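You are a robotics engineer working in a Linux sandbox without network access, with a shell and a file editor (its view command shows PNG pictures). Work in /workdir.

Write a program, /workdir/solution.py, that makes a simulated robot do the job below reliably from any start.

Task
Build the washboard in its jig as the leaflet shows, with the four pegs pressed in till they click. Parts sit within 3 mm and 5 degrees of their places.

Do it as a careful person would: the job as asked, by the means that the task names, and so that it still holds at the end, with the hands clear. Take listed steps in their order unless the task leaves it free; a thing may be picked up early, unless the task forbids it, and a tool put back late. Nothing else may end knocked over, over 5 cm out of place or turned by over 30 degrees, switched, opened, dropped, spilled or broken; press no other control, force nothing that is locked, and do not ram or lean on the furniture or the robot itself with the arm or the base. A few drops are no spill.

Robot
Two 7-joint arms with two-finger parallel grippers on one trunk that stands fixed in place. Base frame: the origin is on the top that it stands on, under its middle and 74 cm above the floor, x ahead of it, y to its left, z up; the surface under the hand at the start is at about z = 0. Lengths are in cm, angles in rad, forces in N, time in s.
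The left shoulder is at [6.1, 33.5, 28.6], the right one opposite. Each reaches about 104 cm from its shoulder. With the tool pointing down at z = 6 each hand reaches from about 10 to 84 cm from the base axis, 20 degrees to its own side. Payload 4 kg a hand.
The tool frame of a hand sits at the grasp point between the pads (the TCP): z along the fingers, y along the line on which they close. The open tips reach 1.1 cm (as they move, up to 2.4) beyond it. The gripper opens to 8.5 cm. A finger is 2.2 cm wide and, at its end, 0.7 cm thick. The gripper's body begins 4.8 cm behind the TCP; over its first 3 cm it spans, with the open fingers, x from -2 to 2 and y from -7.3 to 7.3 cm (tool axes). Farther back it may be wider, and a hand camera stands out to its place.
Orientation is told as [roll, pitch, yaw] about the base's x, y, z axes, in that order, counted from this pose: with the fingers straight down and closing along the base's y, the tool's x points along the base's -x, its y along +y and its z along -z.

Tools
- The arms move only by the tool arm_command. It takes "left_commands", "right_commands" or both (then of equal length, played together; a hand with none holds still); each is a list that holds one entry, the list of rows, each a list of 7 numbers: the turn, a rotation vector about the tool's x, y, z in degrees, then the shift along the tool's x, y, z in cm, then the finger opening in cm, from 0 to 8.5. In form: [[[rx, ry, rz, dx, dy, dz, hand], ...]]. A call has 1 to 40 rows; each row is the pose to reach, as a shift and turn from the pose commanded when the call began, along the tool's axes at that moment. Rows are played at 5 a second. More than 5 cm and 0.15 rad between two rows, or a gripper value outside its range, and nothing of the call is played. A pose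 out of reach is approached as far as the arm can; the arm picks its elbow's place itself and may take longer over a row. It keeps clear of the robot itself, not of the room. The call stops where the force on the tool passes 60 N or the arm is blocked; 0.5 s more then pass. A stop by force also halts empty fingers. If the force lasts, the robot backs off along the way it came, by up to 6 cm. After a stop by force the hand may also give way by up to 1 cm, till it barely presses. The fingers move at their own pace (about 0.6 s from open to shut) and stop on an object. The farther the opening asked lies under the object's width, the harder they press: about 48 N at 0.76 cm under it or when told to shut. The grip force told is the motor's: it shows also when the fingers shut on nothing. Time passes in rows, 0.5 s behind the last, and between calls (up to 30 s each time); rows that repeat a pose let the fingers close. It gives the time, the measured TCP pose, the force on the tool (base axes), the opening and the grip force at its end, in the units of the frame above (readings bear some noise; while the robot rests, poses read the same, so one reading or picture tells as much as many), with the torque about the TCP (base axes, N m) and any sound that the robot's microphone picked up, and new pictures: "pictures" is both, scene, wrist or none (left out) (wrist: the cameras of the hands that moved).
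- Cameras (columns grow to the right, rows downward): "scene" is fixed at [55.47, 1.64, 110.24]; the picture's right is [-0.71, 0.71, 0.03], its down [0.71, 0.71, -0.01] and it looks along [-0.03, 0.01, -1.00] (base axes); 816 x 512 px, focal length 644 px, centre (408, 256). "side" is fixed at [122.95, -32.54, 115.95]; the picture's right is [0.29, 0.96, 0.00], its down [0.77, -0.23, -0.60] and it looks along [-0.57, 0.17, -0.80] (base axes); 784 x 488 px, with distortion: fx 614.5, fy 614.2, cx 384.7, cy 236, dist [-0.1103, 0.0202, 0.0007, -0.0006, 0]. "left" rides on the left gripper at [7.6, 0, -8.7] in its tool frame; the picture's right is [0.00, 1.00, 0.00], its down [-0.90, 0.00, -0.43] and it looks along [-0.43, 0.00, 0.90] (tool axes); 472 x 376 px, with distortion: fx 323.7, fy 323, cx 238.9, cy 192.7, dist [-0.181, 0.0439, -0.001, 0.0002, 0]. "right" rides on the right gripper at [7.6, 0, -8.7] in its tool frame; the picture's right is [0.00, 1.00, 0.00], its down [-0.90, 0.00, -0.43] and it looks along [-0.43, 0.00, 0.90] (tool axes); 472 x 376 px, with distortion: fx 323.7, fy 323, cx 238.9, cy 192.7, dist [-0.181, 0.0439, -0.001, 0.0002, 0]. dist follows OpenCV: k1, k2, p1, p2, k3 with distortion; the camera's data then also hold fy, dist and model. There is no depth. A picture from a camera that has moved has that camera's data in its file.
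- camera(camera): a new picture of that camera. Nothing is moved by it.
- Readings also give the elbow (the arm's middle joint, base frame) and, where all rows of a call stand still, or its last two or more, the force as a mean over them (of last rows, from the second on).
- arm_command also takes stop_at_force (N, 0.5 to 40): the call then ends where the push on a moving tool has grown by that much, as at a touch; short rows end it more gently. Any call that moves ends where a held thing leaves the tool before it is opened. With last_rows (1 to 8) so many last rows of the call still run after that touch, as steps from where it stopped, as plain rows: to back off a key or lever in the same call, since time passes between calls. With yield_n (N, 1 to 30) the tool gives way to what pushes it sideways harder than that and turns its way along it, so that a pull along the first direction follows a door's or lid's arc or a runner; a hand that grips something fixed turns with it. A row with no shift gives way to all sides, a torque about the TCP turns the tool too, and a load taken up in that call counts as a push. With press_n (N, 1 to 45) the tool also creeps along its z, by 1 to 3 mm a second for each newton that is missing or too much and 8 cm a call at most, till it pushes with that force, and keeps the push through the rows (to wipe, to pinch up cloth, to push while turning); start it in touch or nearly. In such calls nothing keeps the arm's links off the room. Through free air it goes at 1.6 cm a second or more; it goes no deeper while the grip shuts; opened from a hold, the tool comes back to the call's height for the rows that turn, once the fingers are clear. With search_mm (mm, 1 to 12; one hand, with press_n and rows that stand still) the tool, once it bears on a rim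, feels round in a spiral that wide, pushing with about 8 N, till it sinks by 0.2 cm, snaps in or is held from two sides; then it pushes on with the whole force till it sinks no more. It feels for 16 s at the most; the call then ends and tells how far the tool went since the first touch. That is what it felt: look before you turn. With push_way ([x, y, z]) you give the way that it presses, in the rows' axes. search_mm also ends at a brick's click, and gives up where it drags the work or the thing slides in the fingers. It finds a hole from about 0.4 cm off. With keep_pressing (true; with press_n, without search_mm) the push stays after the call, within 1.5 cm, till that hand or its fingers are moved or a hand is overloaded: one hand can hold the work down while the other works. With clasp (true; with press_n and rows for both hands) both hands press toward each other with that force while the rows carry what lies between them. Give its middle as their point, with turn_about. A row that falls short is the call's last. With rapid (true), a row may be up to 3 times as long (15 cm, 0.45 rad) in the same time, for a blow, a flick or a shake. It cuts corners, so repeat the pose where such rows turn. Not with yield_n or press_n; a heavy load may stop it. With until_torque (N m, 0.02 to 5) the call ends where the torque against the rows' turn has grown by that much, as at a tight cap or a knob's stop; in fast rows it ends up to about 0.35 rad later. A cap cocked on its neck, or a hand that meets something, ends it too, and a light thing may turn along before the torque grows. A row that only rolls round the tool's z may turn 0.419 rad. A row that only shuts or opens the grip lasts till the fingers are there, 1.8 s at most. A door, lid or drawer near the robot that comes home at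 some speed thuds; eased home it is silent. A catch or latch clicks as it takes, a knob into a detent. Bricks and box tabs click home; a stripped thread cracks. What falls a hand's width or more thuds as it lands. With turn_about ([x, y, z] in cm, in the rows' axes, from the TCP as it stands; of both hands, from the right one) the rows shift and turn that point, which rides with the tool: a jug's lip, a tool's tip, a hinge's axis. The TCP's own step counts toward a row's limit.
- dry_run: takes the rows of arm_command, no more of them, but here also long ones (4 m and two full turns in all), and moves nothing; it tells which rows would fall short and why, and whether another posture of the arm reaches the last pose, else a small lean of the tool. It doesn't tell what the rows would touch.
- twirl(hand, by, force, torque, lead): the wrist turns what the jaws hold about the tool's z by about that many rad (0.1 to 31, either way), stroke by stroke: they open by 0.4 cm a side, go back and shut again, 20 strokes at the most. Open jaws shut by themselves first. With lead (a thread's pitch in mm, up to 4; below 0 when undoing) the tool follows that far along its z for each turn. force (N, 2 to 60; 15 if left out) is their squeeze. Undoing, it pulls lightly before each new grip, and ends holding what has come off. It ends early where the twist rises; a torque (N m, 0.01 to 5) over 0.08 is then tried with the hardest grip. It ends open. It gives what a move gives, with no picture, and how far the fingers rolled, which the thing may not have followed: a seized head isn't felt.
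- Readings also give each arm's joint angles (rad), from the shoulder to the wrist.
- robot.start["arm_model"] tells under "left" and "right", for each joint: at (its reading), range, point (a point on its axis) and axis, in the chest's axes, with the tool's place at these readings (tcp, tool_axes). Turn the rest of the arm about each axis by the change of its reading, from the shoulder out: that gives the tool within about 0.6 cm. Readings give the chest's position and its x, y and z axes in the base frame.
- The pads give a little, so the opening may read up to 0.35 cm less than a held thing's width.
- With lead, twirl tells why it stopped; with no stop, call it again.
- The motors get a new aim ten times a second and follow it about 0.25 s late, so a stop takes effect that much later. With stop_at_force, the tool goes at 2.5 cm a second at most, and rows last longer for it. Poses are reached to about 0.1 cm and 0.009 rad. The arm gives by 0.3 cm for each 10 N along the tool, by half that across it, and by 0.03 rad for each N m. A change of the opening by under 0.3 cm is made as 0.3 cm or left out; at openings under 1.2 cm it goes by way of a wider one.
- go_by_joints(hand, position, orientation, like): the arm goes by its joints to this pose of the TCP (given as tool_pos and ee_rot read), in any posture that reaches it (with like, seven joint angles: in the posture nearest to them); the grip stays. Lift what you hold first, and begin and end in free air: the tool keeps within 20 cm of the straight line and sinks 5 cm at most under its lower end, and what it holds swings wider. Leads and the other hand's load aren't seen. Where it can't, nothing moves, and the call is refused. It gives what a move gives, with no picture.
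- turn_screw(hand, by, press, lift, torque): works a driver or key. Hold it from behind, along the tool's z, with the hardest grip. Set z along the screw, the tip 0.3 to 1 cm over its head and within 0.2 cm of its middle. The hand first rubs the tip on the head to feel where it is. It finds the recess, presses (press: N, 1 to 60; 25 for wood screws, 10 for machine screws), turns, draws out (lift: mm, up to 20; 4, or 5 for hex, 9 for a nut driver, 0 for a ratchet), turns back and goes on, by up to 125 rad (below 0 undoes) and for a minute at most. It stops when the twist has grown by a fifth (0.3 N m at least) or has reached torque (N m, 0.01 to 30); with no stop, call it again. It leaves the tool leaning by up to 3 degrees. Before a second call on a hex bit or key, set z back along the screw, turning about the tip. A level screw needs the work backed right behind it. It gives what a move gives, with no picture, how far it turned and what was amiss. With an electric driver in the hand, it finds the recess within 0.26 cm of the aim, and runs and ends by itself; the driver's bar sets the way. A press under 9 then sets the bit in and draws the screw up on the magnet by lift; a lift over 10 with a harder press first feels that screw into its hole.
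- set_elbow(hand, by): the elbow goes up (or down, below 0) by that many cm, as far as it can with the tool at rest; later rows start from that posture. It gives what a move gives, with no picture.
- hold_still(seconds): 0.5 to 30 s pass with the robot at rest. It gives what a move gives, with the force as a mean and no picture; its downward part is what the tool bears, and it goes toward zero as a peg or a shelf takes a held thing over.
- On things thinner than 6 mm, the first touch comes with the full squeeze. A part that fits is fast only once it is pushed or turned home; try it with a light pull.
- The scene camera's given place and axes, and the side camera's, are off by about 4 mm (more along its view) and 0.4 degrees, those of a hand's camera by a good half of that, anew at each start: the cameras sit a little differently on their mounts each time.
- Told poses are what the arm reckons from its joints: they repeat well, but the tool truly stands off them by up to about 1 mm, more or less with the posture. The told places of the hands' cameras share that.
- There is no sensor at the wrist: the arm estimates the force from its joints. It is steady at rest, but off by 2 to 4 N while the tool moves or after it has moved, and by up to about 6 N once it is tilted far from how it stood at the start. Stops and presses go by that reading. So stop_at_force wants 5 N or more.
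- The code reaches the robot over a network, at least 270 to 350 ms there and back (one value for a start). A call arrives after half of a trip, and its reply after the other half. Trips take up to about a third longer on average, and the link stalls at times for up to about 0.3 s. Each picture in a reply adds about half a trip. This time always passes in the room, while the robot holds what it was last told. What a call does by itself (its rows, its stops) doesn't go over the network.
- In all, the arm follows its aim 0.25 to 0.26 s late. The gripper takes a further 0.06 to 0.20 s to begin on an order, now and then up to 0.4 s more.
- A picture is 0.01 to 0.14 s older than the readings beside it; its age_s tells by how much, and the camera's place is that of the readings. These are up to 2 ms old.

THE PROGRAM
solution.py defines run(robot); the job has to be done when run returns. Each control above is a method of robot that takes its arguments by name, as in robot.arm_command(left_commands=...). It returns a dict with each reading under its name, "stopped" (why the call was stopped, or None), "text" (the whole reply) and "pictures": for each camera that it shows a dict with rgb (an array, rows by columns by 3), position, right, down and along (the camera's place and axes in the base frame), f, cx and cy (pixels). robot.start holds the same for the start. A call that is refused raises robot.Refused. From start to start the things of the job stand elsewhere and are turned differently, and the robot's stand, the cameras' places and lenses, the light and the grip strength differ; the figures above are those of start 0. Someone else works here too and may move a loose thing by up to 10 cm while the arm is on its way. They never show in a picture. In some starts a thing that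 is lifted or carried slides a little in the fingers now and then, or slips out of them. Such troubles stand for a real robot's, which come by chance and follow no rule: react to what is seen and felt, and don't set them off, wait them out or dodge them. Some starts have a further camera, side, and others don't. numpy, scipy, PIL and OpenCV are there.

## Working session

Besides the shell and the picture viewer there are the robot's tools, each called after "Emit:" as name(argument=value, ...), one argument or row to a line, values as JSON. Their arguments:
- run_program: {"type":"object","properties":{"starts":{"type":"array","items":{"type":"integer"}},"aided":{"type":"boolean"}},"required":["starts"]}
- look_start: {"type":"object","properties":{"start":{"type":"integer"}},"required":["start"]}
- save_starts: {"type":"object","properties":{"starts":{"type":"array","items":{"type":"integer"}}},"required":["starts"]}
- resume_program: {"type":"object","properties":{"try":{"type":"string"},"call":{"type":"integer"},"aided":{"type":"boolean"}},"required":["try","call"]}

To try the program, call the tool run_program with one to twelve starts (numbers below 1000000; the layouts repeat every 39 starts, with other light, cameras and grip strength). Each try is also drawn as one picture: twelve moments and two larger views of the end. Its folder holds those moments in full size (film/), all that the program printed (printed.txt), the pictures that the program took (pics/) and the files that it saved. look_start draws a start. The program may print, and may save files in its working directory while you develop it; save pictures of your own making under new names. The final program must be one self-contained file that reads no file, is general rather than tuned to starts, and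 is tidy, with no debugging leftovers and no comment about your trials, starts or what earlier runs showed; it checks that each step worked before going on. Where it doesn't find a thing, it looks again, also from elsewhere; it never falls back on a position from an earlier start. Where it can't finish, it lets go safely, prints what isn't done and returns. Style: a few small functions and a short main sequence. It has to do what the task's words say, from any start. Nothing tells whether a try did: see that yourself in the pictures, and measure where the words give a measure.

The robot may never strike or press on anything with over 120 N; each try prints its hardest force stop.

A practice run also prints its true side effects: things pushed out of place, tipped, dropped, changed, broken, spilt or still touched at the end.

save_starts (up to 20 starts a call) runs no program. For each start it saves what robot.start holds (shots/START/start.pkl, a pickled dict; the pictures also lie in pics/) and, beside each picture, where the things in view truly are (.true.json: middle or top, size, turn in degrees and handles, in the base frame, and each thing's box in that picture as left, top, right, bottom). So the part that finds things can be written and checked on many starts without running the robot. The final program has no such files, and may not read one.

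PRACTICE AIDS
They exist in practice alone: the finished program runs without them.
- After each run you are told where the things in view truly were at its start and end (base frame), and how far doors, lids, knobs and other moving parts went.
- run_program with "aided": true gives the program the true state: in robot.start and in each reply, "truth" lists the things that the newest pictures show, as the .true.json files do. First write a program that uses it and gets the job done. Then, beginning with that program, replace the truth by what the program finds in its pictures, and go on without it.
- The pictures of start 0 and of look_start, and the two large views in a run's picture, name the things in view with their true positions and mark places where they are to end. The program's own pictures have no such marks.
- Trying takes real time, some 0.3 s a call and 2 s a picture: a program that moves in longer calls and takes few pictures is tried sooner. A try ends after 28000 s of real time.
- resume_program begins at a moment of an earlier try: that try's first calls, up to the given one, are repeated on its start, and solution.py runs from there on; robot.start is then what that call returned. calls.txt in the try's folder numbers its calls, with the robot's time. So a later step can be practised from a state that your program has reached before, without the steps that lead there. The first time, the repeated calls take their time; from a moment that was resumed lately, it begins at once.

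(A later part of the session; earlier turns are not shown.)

```bash
cd /workdir && ls -la . src dev && wc -l src/*.py dev/*.py && cat build.sh resume.sh
```

```text
.:
total 136
drwxr-xr-x 10 agent agent  4096 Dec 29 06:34 .
drwxr-xr-x 22 root  root   4096 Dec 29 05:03 ..
drwxr-xr-x  2 agent agent  4096 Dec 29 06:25 __pycache__
-rw-r--r--  1 agent agent  1396 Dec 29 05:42 ba1.py
-rwxr-xr-x  1 agent agent   118 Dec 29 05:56 build.sh
drwxr-xr-x  2 agent agent  4096 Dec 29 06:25 dev
-rw-r--r--  1 agent agent  1294 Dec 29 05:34 kin.py
-rw-r--r--  1 agent agent  2079 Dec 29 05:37 lib0.py
-rw-r--r--  1 agent agent   836 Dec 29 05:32 mont.py
-rw-r--r--  1 agent agent  1984 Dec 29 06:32 offline.py
-rw-r--r--  1 agent agent  1721 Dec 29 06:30 padfit.py
drwxr-xr-x  2 agent agent  4096 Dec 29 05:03 pics
-rwxr-xr-x  1 agent agent   643 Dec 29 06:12 resume.sh
drwxr-xr-x 20 agent agent  4096 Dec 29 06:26 runs
drwxr-xr-x 41 agent agent  4096 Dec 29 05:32 shots
-rw-r--r--  1 agent agent  1309 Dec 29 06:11 showfit.py
-rw-r--r--  1 agent agent 35512 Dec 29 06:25 solution.py
drwxr-xr-x  2 agent agent  4096 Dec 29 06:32 src
drwxr-xr-x  3 agent agent  4096 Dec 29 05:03 start0
-rw-r--r--  1 agent agent   331 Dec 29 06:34 t_pads.py
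-rw-r--r--  1 agent agent  1010 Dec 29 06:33 t_scan.py
-rw-r--r--  1 agent agent   252 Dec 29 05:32 tr.py
drwxr-xr-x  2 agent agent  4096 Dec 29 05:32 v
-rw-r--r--  1 agent agent  7305 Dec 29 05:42 vis0.py

dev:
total 24
drwxr-xr-x  2 agent agent 4096 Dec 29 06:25 .
drwxr-xr-x 10 agent agent 4096 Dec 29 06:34 ..
-rw-r--r--  1 agent agent 1952 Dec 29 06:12 aided.py
-rw-r--r--  1 agent agent 1740 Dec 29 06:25 collect.py
-rw-r--r--  1 agent agent 3319 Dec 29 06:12 log.py
-rw-r--r--  1 agent agent  458 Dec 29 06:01 probe1.py

src:
total 56
drwxr-xr-x  2 agent agent 4096 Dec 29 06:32 .
drwxr-xr-x 10 agent agent 4096 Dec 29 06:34 ..
-rw-r--r--  1 agent agent 4057 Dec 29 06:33 10_geometry.py
-rw-r--r--  1 agent agent 6829 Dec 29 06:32 20_shapes.py
-rw-r--r--  1 agent agent 7589 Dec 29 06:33 30_camera.py
-rw-r--r--  1 agent agent 9569 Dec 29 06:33 40_arm.py
-rw-r--r--  1 agent agent 4168 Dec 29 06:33 50_find.py
-rw-r--r--  1 agent agent 8132 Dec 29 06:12 60_work.py
  125 src/10_geometry.py
  159 src/20_shapes.py
  143 src/30_camera.py
  177 src/40_arm.py
   66 src/50_find.py
  184 src/60_work.py
   33 dev/aided.py
   32 dev/collect.py
   61 dev/log.py
    8 dev/probe1.py
  988 total
#!/bin/bash
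cd /workdir; cat src/[0-9]*.py "$@" > solution.py; python3 -m py_compile solution.py && wc -l solution.py
#!/bin/bash
# ./resume.sh RUNNUMBER CALL [extra dev files]: builds solution.py that restores the checkpoint and calls RESUME(bench) (default build)
cd /workdir; f=$(ls runs/$1*/ck$(printf %03d $2).pkl); shift; shift
python3 - "$f" <<'PY'
import sys,base64,zlib
b=base64.b64encode(zlib.compress(open(sys.argv[1],'rb').read())).decode()
open('/workdir/dev/_resume.py','w').write(f'''
def RESUME(bench): build(bench)
def run(robot):
    import base64,zlib
    bench=restore(robot,_pk.loads(zlib.decompress(base64.b64decode("{b}"))))
    try: RESUME(bench)
    except Stuck as e: print('STUCK',e)
''')
PY
./build.sh dev/log.py dev/_resume.py "$@"
```

```bash
cd /workdir && cat src/10_geometry.py src/20_shapes.py
```

```text
"""Builds the washboard in its jig: leg, four rails, two boards, second leg, four pegs.

Lengths are in cm and angles in rad. A pose is a 4 x 4 matrix in the base frame, unless it is
said to be in another. Parts are found in the pictures of the hand cameras, and measured by laying
the edges of their known shapes on those in the picture: before the grasp, in the hand, and in place.
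"""
from itertools import product

import cv2
import numpy as np
from numpy.linalg import inv, norm
from scipy.spatial.transform import Rotation

# ---------------------------------------------------------------- sizes of the kit

JIG_TOP = 1.0                        # the floor of the jig; its x runs from HEAD to FEET
MORTISES = (-15.2, -8.0, -3.0, 10.5)  # along a leg, from its middle
RAIL_BODY, RAIL_END = 6.5, 8.4       # from a rail's middle to its shoulders and to its ends
BOARD_HALF_HEIGHT = 6.45
PEG_HEAD, PEG_SHANK, PEG_HALF = 0.95, 0.28, 1.2   # two radii, and the length of head and of shank
TRAY_TOP = 0.8                       # the parts are laid out on trays
HOLDERS = (-9.6, -3.2, 3.2, 9.6)     # along the rail tray, from its middle
UP = np.array([0.0, 0.0, 1.0])


class Stuck(Exception):
    """A step did not work out."""


# ---------------------------------------------------------------- poses


def frame(position=(0, 0, 0), axes=np.eye(3)):
    pose = np.eye(4)
    pose[:3, :3], pose[:3, 3] = axes, position
    return pose


def shift(x=0.0, y=0.0, z=0.0):
    return frame((x, y, z))


def turn(x=0.0, y=0.0, z=0.0):
    return frame(axes=Rotation.from_rotvec([x, y, z]).as_matrix())


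def twist(six):
    return shift(*six[:3]) @ turn(*six[3:])


def untwist(pose):
    return np.r_[pose[:3, 3], Rotation.from_matrix(pose[:3, :3]).as_rotvec()]


def level(x, y, z, yaw):
    return shift(x, y, z) @ turn(z=yaw)


def heading(pose):
    return np.arctan2(pose[1, 0], pose[0, 0])


def apply(pose, points):
    return np.asarray(points) @ pose[:3, :3].T + pose[:3, 3]


def distance(a, b):
    return norm(a[:3, 3] - b[:3, 3])


def wrap(angle):
    return (angle + np.pi) % (2 * np.pi) - np.pi


def swing(start, end):
    """The rotation vector of the least turn that takes one direction to another."""
    axis = np.cross(start, end)
    if norm(axis) < 1e-9:
        return np.array([np.pi * (start @ end < 0), 0, 0])
    return axis / norm(axis) * np.arctan2(norm(axis), start @ end)


def line(start, end, step, turn_step=0.12):
    """Evenly spaced poses after start, up to end."""
    change = untwist(inv(start) @ end)
    count = int(max(1, np.ceil(norm(change[:3]) / step), np.ceil(norm(change[3:]) / turn_step)))
    return [start @ twist(change * k / count) for k in range(1, count + 1)]


def box(middle, half):
    return frame(middle), np.array(half, float)


def placed(pose, boxes):
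    return [(pose @ place, half) for place, half in boxes]


def box_points(boxes, spacing=1.5):
    """Points that fill the boxes."""
    grids = [apply(place, list(product(*(np.linspace(-size, size, int(2 * size / spacing) + 2) for size in half))))
             for place, half in boxes]
    return np.concatenate([np.zeros((0, 3)), *grids])


def gaps(points, boxes):
    """How far each point is from the nearest box; below 0 inside one."""
    nearest = np.full(points.shape[:-1], np.inf)
    for place, half in boxes:
        beyond = np.abs((points - place[:3, 3]) @ place[:3, :3]) - half
        nearest = np.minimum(nearest, norm(np.maximum(beyond, 0), axis=-1) + np.minimum(beyond.max(-1), 0))
    return nearest


def hidden(eye, points, boxes):
    """Which points have a box between them and the eye."""
    blocked = np.zeros(len(points), bool)
    for place, half in boxes:
        start = (eye - place[:3, 3]) @ place[:3, :3]
        rays = (points - eye) @ place[:3, :3] + 1e-12
        near, far = (0.01 - half - start) / rays, (half - 0.01 - start) / rays
        enter, leave = np.minimum(near, far).max(1), np.maximum(near, far).min(1)
        blocked |= (enter < leave) & (enter < 1) & (leave > 0)
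    return blocked


# ---------------------------------------------------------------- shapes


class Shape:
    """Boxes that stand for a thing, and points on its edges, each with the edge's direction and darker side."""

    def __init__(self, *boxes):
        self.boxes = list(boxes)
        self.edges = np.zeros((0, 3, 3))

    def add(self, points, along, darker=(0, 0, 0)):
        self.edges = np.r_[self.edges, np.stack(np.broadcast_arrays(points, along, darker), axis=1)]

    def line(self, start, end, count, darker=(0, 0, 0)):
        along = np.subtract(end, start)
        self.add(np.linspace(start, end, count + 2)[1:-1], along / norm(along), darker)

    def rectangle(self, middle, half_x, half_y, counts, dark_inside=0):
        x, y, z = middle
        for side in (-1, 1):
            dark = -side * dark_inside
            self.line((x - half_x, y + side * half_y, z), (x + half_x, y + side * half_y, z), counts[0], (0, dark, 0))
            self.line((x + side * half_x, y - half_y, z), (x + side * half_x, y + half_y, z), counts[1], (dark, 0, 0))

    def circle(self, z, radius, count, dark_inside=0):
        angles = np.linspace(0, 2 * np.pi, count, endpoint=False)
        outward = np.c_[np.cos(angles), np.sin(angles), np.zeros(count)]
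        self.add(radius * outward + z * UP, np.cross(UP, outward), -dark_inside * outward)

    def seen_from(self, eye):
        return self.edges


class Plate(Shape):
    """A plate on the table, known by its outline."""

    def __init__(self, half_x, half_y, top, dark, *boxes):
        super().__init__(box((0, 0, top / 2), (half_x, half_y, top / 2)), *boxes)
        self.dark = dark
        self.rectangle((0, 0, top), half_x, half_y, (int(2.5 * half_x) + 5, int(2.5 * half_y) + 5), dark_inside=1)

    def seen_from(self, eye):
        edges = self.edges.copy()
        edges[np.sum((eye - edges[:, 0]) * edges[:, 2], axis=1) < 0, 0, 2] = 0
        edges[:, 2] *= self.dark
        return edges


class Peg(Shape):
    """Head up, with its neck at the origin; known by its outline."""

    def __init__(self):
        heads = [(turn(z=yaw) @ shift(z=PEG_HALF / 2), np.array([0.88, 0.37, PEG_HALF / 2]))
                 for yaw in np.arange(4) * np.pi / 4]
        super().__init__(*heads, box((0, 0, -PEG_HALF / 2), (PEG_SHANK, PEG_SHANK, PEG_HALF / 2)))

    @staticmethod
    def holds(points, spare=0.0):
        radius = np.where(points[..., 2] > -spare, PEG_HEAD, PEG_SHANK)
        return (np.abs(points[..., 2]) < PEG_HALF + spare) & (norm(points[..., :2], axis=-1) < radius + spare)

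    def seen_from(self, eye):
        shape = Shape()
        for radius, end, count in ((PEG_HEAD, PEG_HALF, 32), (PEG_SHANK, -PEG_HALF, 12)):
            shape.circle(end, radius - 0.02, count)
            for side in (-1, 1):
                angle = np.arctan2(eye[1], eye[0]) + side * np.arccos(min(1, radius / norm(eye[:2])))
                edge = radius * np.array([np.cos(angle), np.sin(angle), 0])
                shape.line(edge, edge + end * UP, 6)
        shape.circle(0, PEG_HEAD - 0.02, 32)
        points = shape.edges[:, 0]
        rays = (eye - points) / norm(eye - points, axis=1, keepdims=True)
        depths = np.linspace(-2.5, 2.5, 51)[:, None, None]
        return shape.edges[~self.holds(points + depths * rays, -0.04).any(0)]


def jig_shape():
    stops = [box((x, y, 1.5), (1.5, 0.4, 0.5)) for x in (-11.6, 13.5) for y in (-2.15, 2.15)]
    ends = [box((x, 0, 1.5), (0.4, 1.5, 0.5)) for x in (-17.55, 17.55)]
    return Plate(19, 4, JIG_TOP, True, *stops, *ends)


def leg_shape():
    shape = Shape(box((0, 0, 0), (17, 1.6, 1)))
    shape.rectangle((0, 0, 1), 17, 1.6, (44, 5))
    for x in MORTISES:
        shape.rectangle((x, 0, 1), 0.675, 0.775, (5, 5), dark_inside=1)
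    return shape


def rail_shape():
    """Upright, with its grooves facing along x."""
    side, lip, tenon_x, tenon_y = 1.185, 0.38, 0.6, 0.7
    cheeks = [box((0, k * (side + lip) / 2, 0), (side, (side - lip) / 2, RAIL_BODY)) for k in (-1, 1)]
    shape = Shape(box((0, 0, 0), (tenon_x, tenon_y, RAIL_END)), *cheeks)
    for i, j in product((-1, 1), repeat=2):
        shape.line((i * side, j * side, -RAIL_BODY), (i * side, j * side, RAIL_BODY), 14)
        shape.line((i * side, j * lip, -RAIL_BODY), (i * side, j * lip, RAIL_BODY), 14, darker=(0, -j, 0))
        shape.line((-side, i * side, j * RAIL_BODY), (side, i * side, j * RAIL_BODY), 6)
        for k in (-1, 1):
            shape.line((i * side, j * lip, k * RAIL_BODY), (i * side, j * side, k * RAIL_BODY), 3)
            shape.line((i * tenon_x, j * tenon_y, k * RAIL_BODY), (i * tenon_x, j * tenon_y, k * RAIL_END), 3)
    for k in (-1, 1):
        shape.circle(k * RAIL_END, 0.295, 16, dark_inside=1)
    return shape


def board_shape(half_width, half_thickness):
    shape = Shape(box((0, 0, 0), (half_width, half_thickness, BOARD_HALF_HEIGHT)))
    for k in (-1, 1):
        shape.rectangle((0, 0, k * BOARD_HALF_HEIGHT), half_width, half_thickness, (16, 3))
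        for j in (-1, 1):
            corner = np.array([k * half_width, j * half_thickness, 0])
            shape.line(corner - BOARD_HALF_HEIGHT * UP, corner + BOARD_HALF_HEIGHT * UP, 16)
    return shape


def rail_tray_shape():
    holders = [box((x, y, top / 2), (half, half, top / 2))
               for x, half, top in ((-3.2, 1.6, 2.9), (3.6, 1.1, 2.2)) for y in HOLDERS]
    return Plate(6.5, 12, TRAY_TOP, False, *holders)


def leaflet_shape():
    """A sheet that leans toward y over its base plate."""
    sheet = shift(0, -2.9, 13.3) @ turn(x=-0.47), np.array([22, 1.2, 15.6])
    return Shape(sheet, box((0, 0, 0), (22, 10.7, 1)), box((0, 3, 9), (14, 6, 9)))


def pad_shape():
    """The pads of the open fingers, in the tool's frame."""
    shape = Shape()
    for k in (-1, 1):
        shape.line((1.125, k * 4.39, -2.5), (1.125, k * 4.39, 0.6), 12, darker=(0, -k, 0))
        shape.line((1.125, k * 4.9, -2.5), (1.125, k * 4.9, -0.2), 10, darker=(0, k, 0))
        shape.line((1.125, k * 4.4, -2.74), (1.125, k * 4.9, -2.74), 4)
        shape.line((-1.125, k * 4.275, -2.5), (-1.125, k * 4.275, 0.6), 12, darker=(0, k, 0))
        shape.line((-0.7, k * 4.275, 1.06), (0.6, k * 4.275, 1.06), 6, darker=(0, 0, -1))
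    return shape


PADS = pad_shape()
SHAPES = {"jig": jig_shape(), "leg": leg_shape(), "rail": rail_shape(), "peg": Peg(),
          "head board": board_shape(2.95, 0.3), "ribbed panel": board_shape(6.1, 0.25),
          "rail tray": rail_tray_shape(), "leg tray": Plate(18.5, 6, TRAY_TOP, False), "leaflet": leaflet_shape()}


class Thing:
    """Something on the table, where it was last seen."""

    def __init__(self, kind, pose):
        self.kind, self.pose = kind, pose
        self.shape = SHAPES[kind]
        self.built = False

    def boxes(self):
        return placed(self.pose, self.shape.boxes)
```

```bash
cd /workdir && cat src/30_camera.py src/40_arm.py
```

```text
# ---------------------------------------------------------------- pictures


class View:
    """A picture, the camera that took it, and the boxes of the fingers in it."""

    def __init__(self, picture, mount=np.eye(4), tool=None, fingers=()):
        self.rgb = cv2.GaussianBlur(picture["rgb"].astype(np.float32), (0, 0), 0.6)
        axes = np.array([picture["right"], picture["down"], picture["along"]]).T
        self.told = frame(picture["position"], Rotation.from_matrix(axes).as_matrix())
        self.pose = self.told @ mount
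        self.focal = np.array([picture["f"], picture.get("fy", picture["f"])])
        self.centre = np.array([picture["cx"], picture["cy"]])
        self.distortion = np.array(picture.get("dist", np.zeros(5)), float)
        self.tool, self.fingers = tool, list(fingers)

    @property
    def eye(self):
        return self.pose[:3, 3]

    def lens(self, points):
        """The pixels of points that are given in the camera's frame."""
        depth = np.maximum(points[..., 2], norm(points[..., :2], axis=-1) / 3 + 0.01)
        x, y = points[..., 0] / depth, points[..., 1] / depth
        k1, k2, p1, p2, k3 = self.distortion
        r = np.minimum(x * x + y * y, 2)
        gain = 1 + r * (k1 + r * (k2 + r * k3))
        bent = [x * gain + 2 * p1 * x * y + p2 * (r + 2 * x * x), y * gain + p1 * (r + 2 * y * y) + 2 * p2 * x * y]
        return np.stack(bent, axis=-1) * self.focal + self.centre

    def pixels(self, points):
        return self.lens(apply(inv(self.pose), points))

    def rays(self, pixels):
        lens = np.array([[self.focal[0], 0, self.centre[0]], [0, self.focal[1], self.centre[1]], [0, 0, 1]])
        flat = cv2.undistortPoints(np.reshape(pixels, (-1, 1, 2)).astype(float), lens, self.distortion)[:, 0]
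        return np.c_[flat, np.ones(len(flat))] @ self.pose[:3, :3].T

    def on_plane(self, pixels, z):
        rays = self.rays(pixels)
        return self.eye + rays * (z - self.eye[2]) / rays[:, 2:]

    def shows(self, points, boxes=()):
        """Which points lie in the picture and behind neither a finger nor one of the boxes."""
        pixels = self.pixels(points)
        inside = ((pixels > 3) & (pixels < np.array(self.rgb.shape[1::-1]) - 4)).all(1)
        inside[inside] = ~hidden(self.eye, points[inside], [*self.fingers, *boxes])
        return inside

    def tinted(self, tint, boxes):
        """A weighted sum of the log colours, less its wider mean; NaN on the picture's rim, the fingers and the boxes."""
        clear = np.pad(np.ones(np.subtract(self.rgb.shape[:2], 2), np.float32), 1)
        for one in [*self.fingers, *boxes]:
            cv2.fillConvexPoly(clear, cv2.convexHull(self.pixels(box_points([one], 4)).astype(np.int32)), 0)
        tinted = np.log(self.rgb + 8) @ np.float32(tint)
        mean = cv2.blur(tinted * clear, (151, 151)) / (cv2.blur(clear, (151, 151)) + 1e-6)
        return np.where(clear > 0, tinted - mean, np.nan)


def sample(image, pixels):
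    """The image at pixels, which come as an array of rows by columns by 2."""
    pixels = pixels.astype(np.float32)
    return cv2.remap(image, pixels[..., 0], pixels[..., 1], cv2.INTER_CUBIC, borderMode=cv2.BORDER_REPLICATE)


def nearest_edges(view, edges, pose, reach):
    """For edges at a pose in the camera's frame: the nearby edges of the picture, their normals and weights."""
    pixels = view.lens(apply(pose, edges[:, 0]))
    along, darker = (view.lens(apply(pose, edges[:, 0] + 0.01 * edges[:, k])) - pixels for k in (1, 2))
    along /= norm(along, axis=1, keepdims=True) + 1e-12
    normals = along[:, ::-1] * [1, -1]
    offsets = np.arange(-reach - 1.5, reach + 1.6, 0.5)
    across = pixels[:, None] + offsets[:, None] * normals[:, None]
    colours = np.mean([sample(view.rgb, across + k * along[:, None]) for k in (-1.5, 0, 1.5)], axis=0)
    change = colours[:, 2:] - colours[:, :-2]
    grey = change.mean(2)
    strength = np.sqrt(grey ** 2 + 3 * change.var(2))
    strength[np.sum(darker * normals, axis=1)[:, None] * grey > 0] = 0
    before, here, after, offsets = strength[:, :-2], strength[:, 1:-1], strength[:, 2:], offsets[2:-2]
    score = np.sqrt(here) * ((here > before) & (here >= after)) * np.exp(-0.5 * (offsets / reach) ** 2)
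    best = np.arange(len(edges)), score.argmax(1)
    found = score[best] > 0
    bend = np.minimum(before[best] - 2 * here[best] + after[best], -1e-6)
    offset = offsets[best[1]] + found * 0.25 * (before[best] - after[best]) / bend
    return pixels + offset[:, None] * normals, normals, found * np.clip((here[best] - 1.5) / 8, 0, 1)


def align(sightings, poses_for, spread, start=None, reaches=(8, 4, 2, 2)):
    """Find the numbers that lay edges on those of the pictures.

    sightings are pairs of a view and edges; poses_for(numbers) gives the pose of each in its
    camera's frame; spread is how far from 0 each number is likely to be. Returns the numbers and,
    for each, the share of the edge points that tell of it and lie on an edge of the picture.
    """
    spread = np.array(spread, float)
    numbers = np.zeros(len(spread)) if start is None else np.array(start, float)
    for reach in reaches:
        found = [nearest_edges(view, edges, pose, reach) for (view, edges), pose in zip(sightings, poses_for(numbers))]
        pixels, normals, weights = (np.concatenate(part) for part in zip(*found))

        def misses(guess):
            drawn = [view.lens(apply(pose, edges[:, 0])) for (view, edges), pose in zip(sightings, poses_for(guess))]
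            return np.sum((np.concatenate(drawn) - pixels) * normals, axis=1)

        miss = misses(numbers)
        slopes = np.array([misses(numbers + 1e-3 * nudge) - miss for nudge in np.diag(spread)]).T / 1e-3
        step = np.zeros(len(spread))
        for scale in np.geomspace(reach / 2, max(0.35, reach / 8), 8):
            weighted = slopes.T * 4 * weights / (1 + ((miss + slopes @ step) / scale) ** 2) ** 2
            step = -np.linalg.solve(weighted @ slopes + np.eye(len(step)), weighted @ miss + numbers / spread)
        numbers = numbers + step * spread
    agrees = (np.abs(miss + slopes @ step) < 0.8) * np.minimum(1, 3 * weights)
    return numbers, agrees @ slopes ** 2 / (np.sum(slopes ** 2, axis=0) + 1e-9)


def sighting(view, thing, pose, boxes):
    """The view and those edges of the thing that it shows, if the thing is at this pose."""
    edges = thing.shape.seen_from(apply(inv(pose), view.eye))
    return view, edges[view.shows(apply(pose, edges[:, 0]), [*boxes, *placed(pose, thing.shape.boxes)])]


def fit(views, thing, spread, boxes=(), pivot=None, start=np.zeros(6), reaches=(8, 4, 2, 2)):
    """The thing's pose near its last one, and how well the pictures bear it out, from 0 to 1.

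    spread is how far it may have shifted along and turned about the axes of pivot, or its own.
    """
    pivot = thing.pose if pivot is None else pivot
    rest = inv(pivot) @ thing.pose
    for stage in (reaches[:1], reaches[1:]):
        sightings = [sighting(view, thing, pivot @ twist(start) @ rest, boxes) for view in views]
        sightings = [(view, edges) for view, edges in sightings if len(edges) >= 12]
        if not sightings:
            return thing.pose, 0.0
        cameras = [inv(view.pose) @ pivot for view, _ in sightings]

        def poses_for(six):
            moved = twist(six) @ rest
            return [camera @ moved for camera in cameras]

        start, support = align(sightings, poses_for, spread, start, stage)
    return pivot @ twist(start) @ rest, support[:3][np.array(spread[:3]) >= 0.5 * max(spread[:3])].min()


# ---------------------------------------------------------------- arms

DOWN = frame(axes=np.diag([-1.0, 1.0, -1.0]))   # the tool at roll, pitch and yaw 0
OPEN = 8.5


def tip_reach(opening):
    """How far the finger tips reach beyond the TCP."""
    return np.interp(opening, [0, 2.5, 4.5, 6.5, 8.5], [2.4, 2.33, 2.12, 1.72, 1.1])


def finger_boxes(opening):
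    """What the fingers hide from the hand's camera, in the tool's frame."""
    tip, half = tip_reach(opening), opening / 2
    return [box((0, side * y, z), size) for side in (-1, 1) for y, z, size in (
        (half + 0.35, tip - 1.9, (1.15, 0.45, 2.0)), (half + 1.0, tip - 2.3, (0.95, 0.45, 1.8)),
        (half + 1.9, tip - 5.6, (1.9, 1.9, 2.1)))]


def hand_balls(opening):
    """Balls (x, y, z, radius) that stand for the hand, in the tool's frame."""
    tip, half = tip_reach(opening), opening / 2
    finger = [(x, half + y, tip - z, 0.04) for x in np.linspace(-1.1, 1.1, 5)
              for y, z in ((0, 0), (0.7, 0), (0, 0.7), (1.3, 0.7), (0, 1.5), (1.3, 1.5))]
    finger += [(x, half + 0.65, tip - z, 0.7) for x in (-0.5, 0.5) for z in (2.2, 3.2)]
    finger += [(x, y, z, 1.0) for x in (-0.8, 0.8) for y, z in (
        (half + 1.0, tip - 4.5), (half + 2.2, tip - 4.8), (3.2 + 0.7 * half, tip - 6.5), (5.4 + 0.25 * half, -6.8))]
    body = [(0, 0, -6.9, 2.1), (-4.2, 0, -10, 2.6), (8, 0, -10, 2.5), (6, -2.5, -15, 3), (6, 2.5, -15, 3)]
    body += [(0, 0, -z, 4.3 if z < 20 else 5.5) for z in (11, 15, 19, 23, 27, 31)]
    return np.array([*finger, *np.multiply(finger, [1, -1, 1, 1]), *body])


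class Arm:
    """One arm: its readings, its reach and its plain moves."""

    def __init__(self, robot, hand):
        self.robot, self.hand, self.reply = robot, hand, robot.start
        self.aim, self.opening = self.pose, OPEN
        self.camera = inv(self.pose) @ View(robot.start["pictures"][hand]).told
        self.mount = np.eye(4)               # the camera's true pose in its told one
        self.load, self.hold = None, None    # what is in the hand, and its pose in the tool's frame
        model = robot.start["arm_model"][hand]
        shoulder, elbow, wrist = np.array(model["point"])[[1, 3, 5]]
        self.shoulder = shoulder + robot.start["chest position"]
        self.lengths = norm(elbow - shoulder), norm(wrist - elbow), norm(model["tcp"] - wrist)
        self.signs, turned = [], np.eye(3)
        for axis, angle in zip(model["axis"], model["at"]):
            straight = turned.T @ axis
            self.signs.append(np.sign(straight.sum()))
            turned = turned @ turn(*straight * angle)[:3, :3]

    def reading(self, name):
        return self.reply[f"{self.hand}_{name}"]

    @property
    def pose(self):
        return frame(self.reading("tool_pos"), Rotation.from_euler("xyz", self.reading("ee_rot")).as_matrix()) @ DOWN

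    @property
    def gap(self):
        return self.reading("finger_gap")

    def posture(self, poses):
        """For an array of tool poses, with the elbow up: joint angles, elbow, wrist, and room left in the joints."""
        upper, fore, hand = self.lengths
        wrist = poses[:, :3, 3] - hand * poses[:, :3, 2]
        out = wrist - self.shoulder
        span, bearing = norm(out, axis=1), np.arctan2(out[:, 1], out[:, 0])
        bend = np.arccos(np.clip((span ** 2 - upper ** 2 - fore ** 2) / (2 * upper * fore), -1, 1))
        lean = np.arccos(out[:, 2] / span) - np.arctan2(fore * np.sin(bend), upper + fore * np.cos(bend))
        elbow = self.shoulder + Rotation.from_euler("ZY", np.c_[bearing, lean]).apply(upper * UP)
        rest = Rotation.from_euler("ZY", np.c_[bearing, lean + bend]).inv().as_matrix() @ poses[:, :3, :3]
        roll, flex = np.arctan2(rest[:, 1, 2], rest[:, 0, 2]), np.arccos(np.clip(rest[:, 2, 2], -1, 1))
        spin = np.arctan2(-rest[:, 2, 1], rest[:, 2, 0])
        room = np.min([(upper + fore - 0.9 - span) / 10, (span - 30) / 10, 1.9 - np.abs(roll),
                       flex - 0.35, 1.97 - flex, 2.8 - np.abs(spin)], axis=0)
        return np.c_[bearing, lean, 0 * lean, bend, roll, flex, spin] * self.signs, elbow, wrist, room

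    def drawn_in(self, poses):
        """The poses, with those beyond the arm's reach moved level toward the shoulder."""
        upper, fore, hand = self.lengths
        out = poses[:, :3, 3] - hand * poses[:, :3, 2] - self.shoulder
        radius = norm(out[:, :2], axis=1)
        limit = np.sqrt(np.maximum((upper + fore - 1.0) ** 2 - out[:, 2] ** 2, 1)) - 0.6 * np.maximum(out[:, 2] - 27, 0)
        poses = poses.copy()
        poses[:, :2, 3] -= out[:, :2] * np.maximum(0, 1 - limit / radius)[:, None]
        return poses

    def clearance(self, poses, opening, boxes, carried=np.zeros((0, 3))):
        """For an array of tool poses: how near hand, arm and carried points come to the boxes."""
        _, elbow, wrist, _ = self.posture(poses)
        balls = np.r_[hand_balls(opening), np.pad(carried, ((0, 0), (0, 1)))]
        centres = balls[:, :3] @ poses[:, :3, :3].transpose(0, 2, 1) + poses[:, None, :3, 3]
        links = np.stack([elbow + (end - elbow) * k for end in (wrist, self.shoulder) for k in (0.2, 0.4, 0.6, 0.8)], 1)
        return np.minimum((gaps(centres, boxes) - balls[:, 3]).min(1), gaps(links, boxes).min(1) - 5)

    def play(self, poses, **options):
        """Run through the poses; True if nothing stopped the arm."""
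        for first in range(0, len(poses), 24):
            changes = [untwist(inv(self.aim) @ pose) for pose in poses[first:first + 24]]
            rows = [[*np.degrees(six[3:]).tolist(), *six[:3].tolist(), float(self.opening)] for six in changes]
            self.reply = self.robot.arm_command(**{f"{self.hand}_commands": [rows]}, **options)
            done = not self.reply["stopped"] and "out of reach" not in self.reply["text"]
            self.aim = poses[first:first + 24][-1] if done and "press_n" not in options else self.pose
            if self.load:
                self.load.pose = self.pose @ self.hold
            if not done:
                return False
        return True

    def arrive(self, poses):
        """Run through poses in free air, and learn from where the arm ends how its aim lies."""
        if not self.play([*poses, poses[-1]]):
            raise Stuck(f"the {self.hand} arm was stopped on its way: {self.reply['stopped'] or 'out of reach'}")
        error = untwist(inv(self.aim) @ self.pose)
        self.aim = self.aim @ twist(error * (1 if norm(error[:3]) > 0.2 else 0.4))

    def go(self, pose, step=2.5):
        self.arrive(line(self.aim, pose, step))

    def feel(self, pose, force, step=0.12):
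        """Move gently to the pose; True if it met no such force."""
        return self.play(line(self.aim, pose, step), stop_at_force=force)

    def set_opening(self, opening):
        self.opening = opening
        self.play([self.aim] * 3)

    def go_by_joints(self, pose):
        angles = Rotation.from_matrix((pose @ DOWN)[:3, :3]).as_euler("xyz")
        self.reply = self.robot.go_by_joints(hand=self.hand, position=pose[:3, 3].tolist(), orientation=angles.tolist(),
                                             like=self.posture(pose[None])[0][0].tolist())
        self.aim = self.pose

    def look(self):
        picture = self.robot.camera(camera=self.hand)["pictures"][self.hand]
        tool = View(picture).told @ inv(self.camera)
        return View(picture, self.mount, tool, placed(tool, finger_boxes(self.gap)))

    def looking_at(self, point, axes, away):
        """The tool pose with these axes that has the point in the middle of the picture, so far away."""
        camera = frame(axes=axes[:3, :3]) @ self.camera
        return frame(point - away * camera[:3, 2] - camera[:3, 3], axes[:3, :3])


def lean_and_yaw(pose):
    lean = swing(-UP, pose[:3, 2])
    return lean, heading(turn(*-lean) @ pose @ DOWN)


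def arch(start, end, height, winding):
    """Poses that rise to a height, cross over while they turn the given way round, and come down."""
    (lean, yaw), (end_lean, end_yaw) = lean_and_yaw(start), lean_and_yaw(end)
    spin = wrap(end_yaw - yaw) + 2 * np.pi * winding
    top, end_top = shift(z=height - start[2, 3]) @ start, shift(z=height - end[2, 3]) @ end
    count = int(max(distance(top, end_top) / 2.5, (abs(spin) + norm(end_lean - lean)) / 0.13)) + 1
    across = [frame(top[:3, 3] + k * (end_top - top)[:3, 3]) @ turn(*lean + k * (end_lean - lean))
              @ turn(z=yaw + k * spin) @ DOWN for k in np.linspace(0, 1, count + 1)[1:]]
    return np.array([*line(start, top, 2.5), *across, *line(end_top, end, 2.5)])


def route(arm, start, end, boxes):
    """A free way from one tool pose to another, as low as may be; None if there is none."""
    carried = box_points(placed(arm.hold, arm.load.shape.boxes) if arm.load else [])
    lowest = max(start[2, 3], end[2, 3])
    spin = wrap(lean_and_yaw(end)[1] - lean_and_yaw(start)[1])
    for margin, height, winding in product((1.5, 0.5), np.arange(lowest, max(lowest, 42) + 1, 3), (0, -np.sign(spin))):
        poses = arm.drawn_in(arch(start, end, height, winding))
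        poses[-1] = end
        if arm.posture(poses)[3].min() < min(0, arm.posture(start[None])[3][0]) - 0.1:
            continue
        from_ends = np.minimum(*(norm(poses[:, :3, 3] - pose[:3, 3], axis=1) for pose in (start, end)))
        if np.all(arm.clearance(poses, arm.opening, boxes, carried) > np.minimum(margin, 0.25 * from_ends - 0.3)):
            return [pose for a, b in zip([start, *poses], poses) for pose in line(a, b, 4.5, 0.14)]
    return None
```

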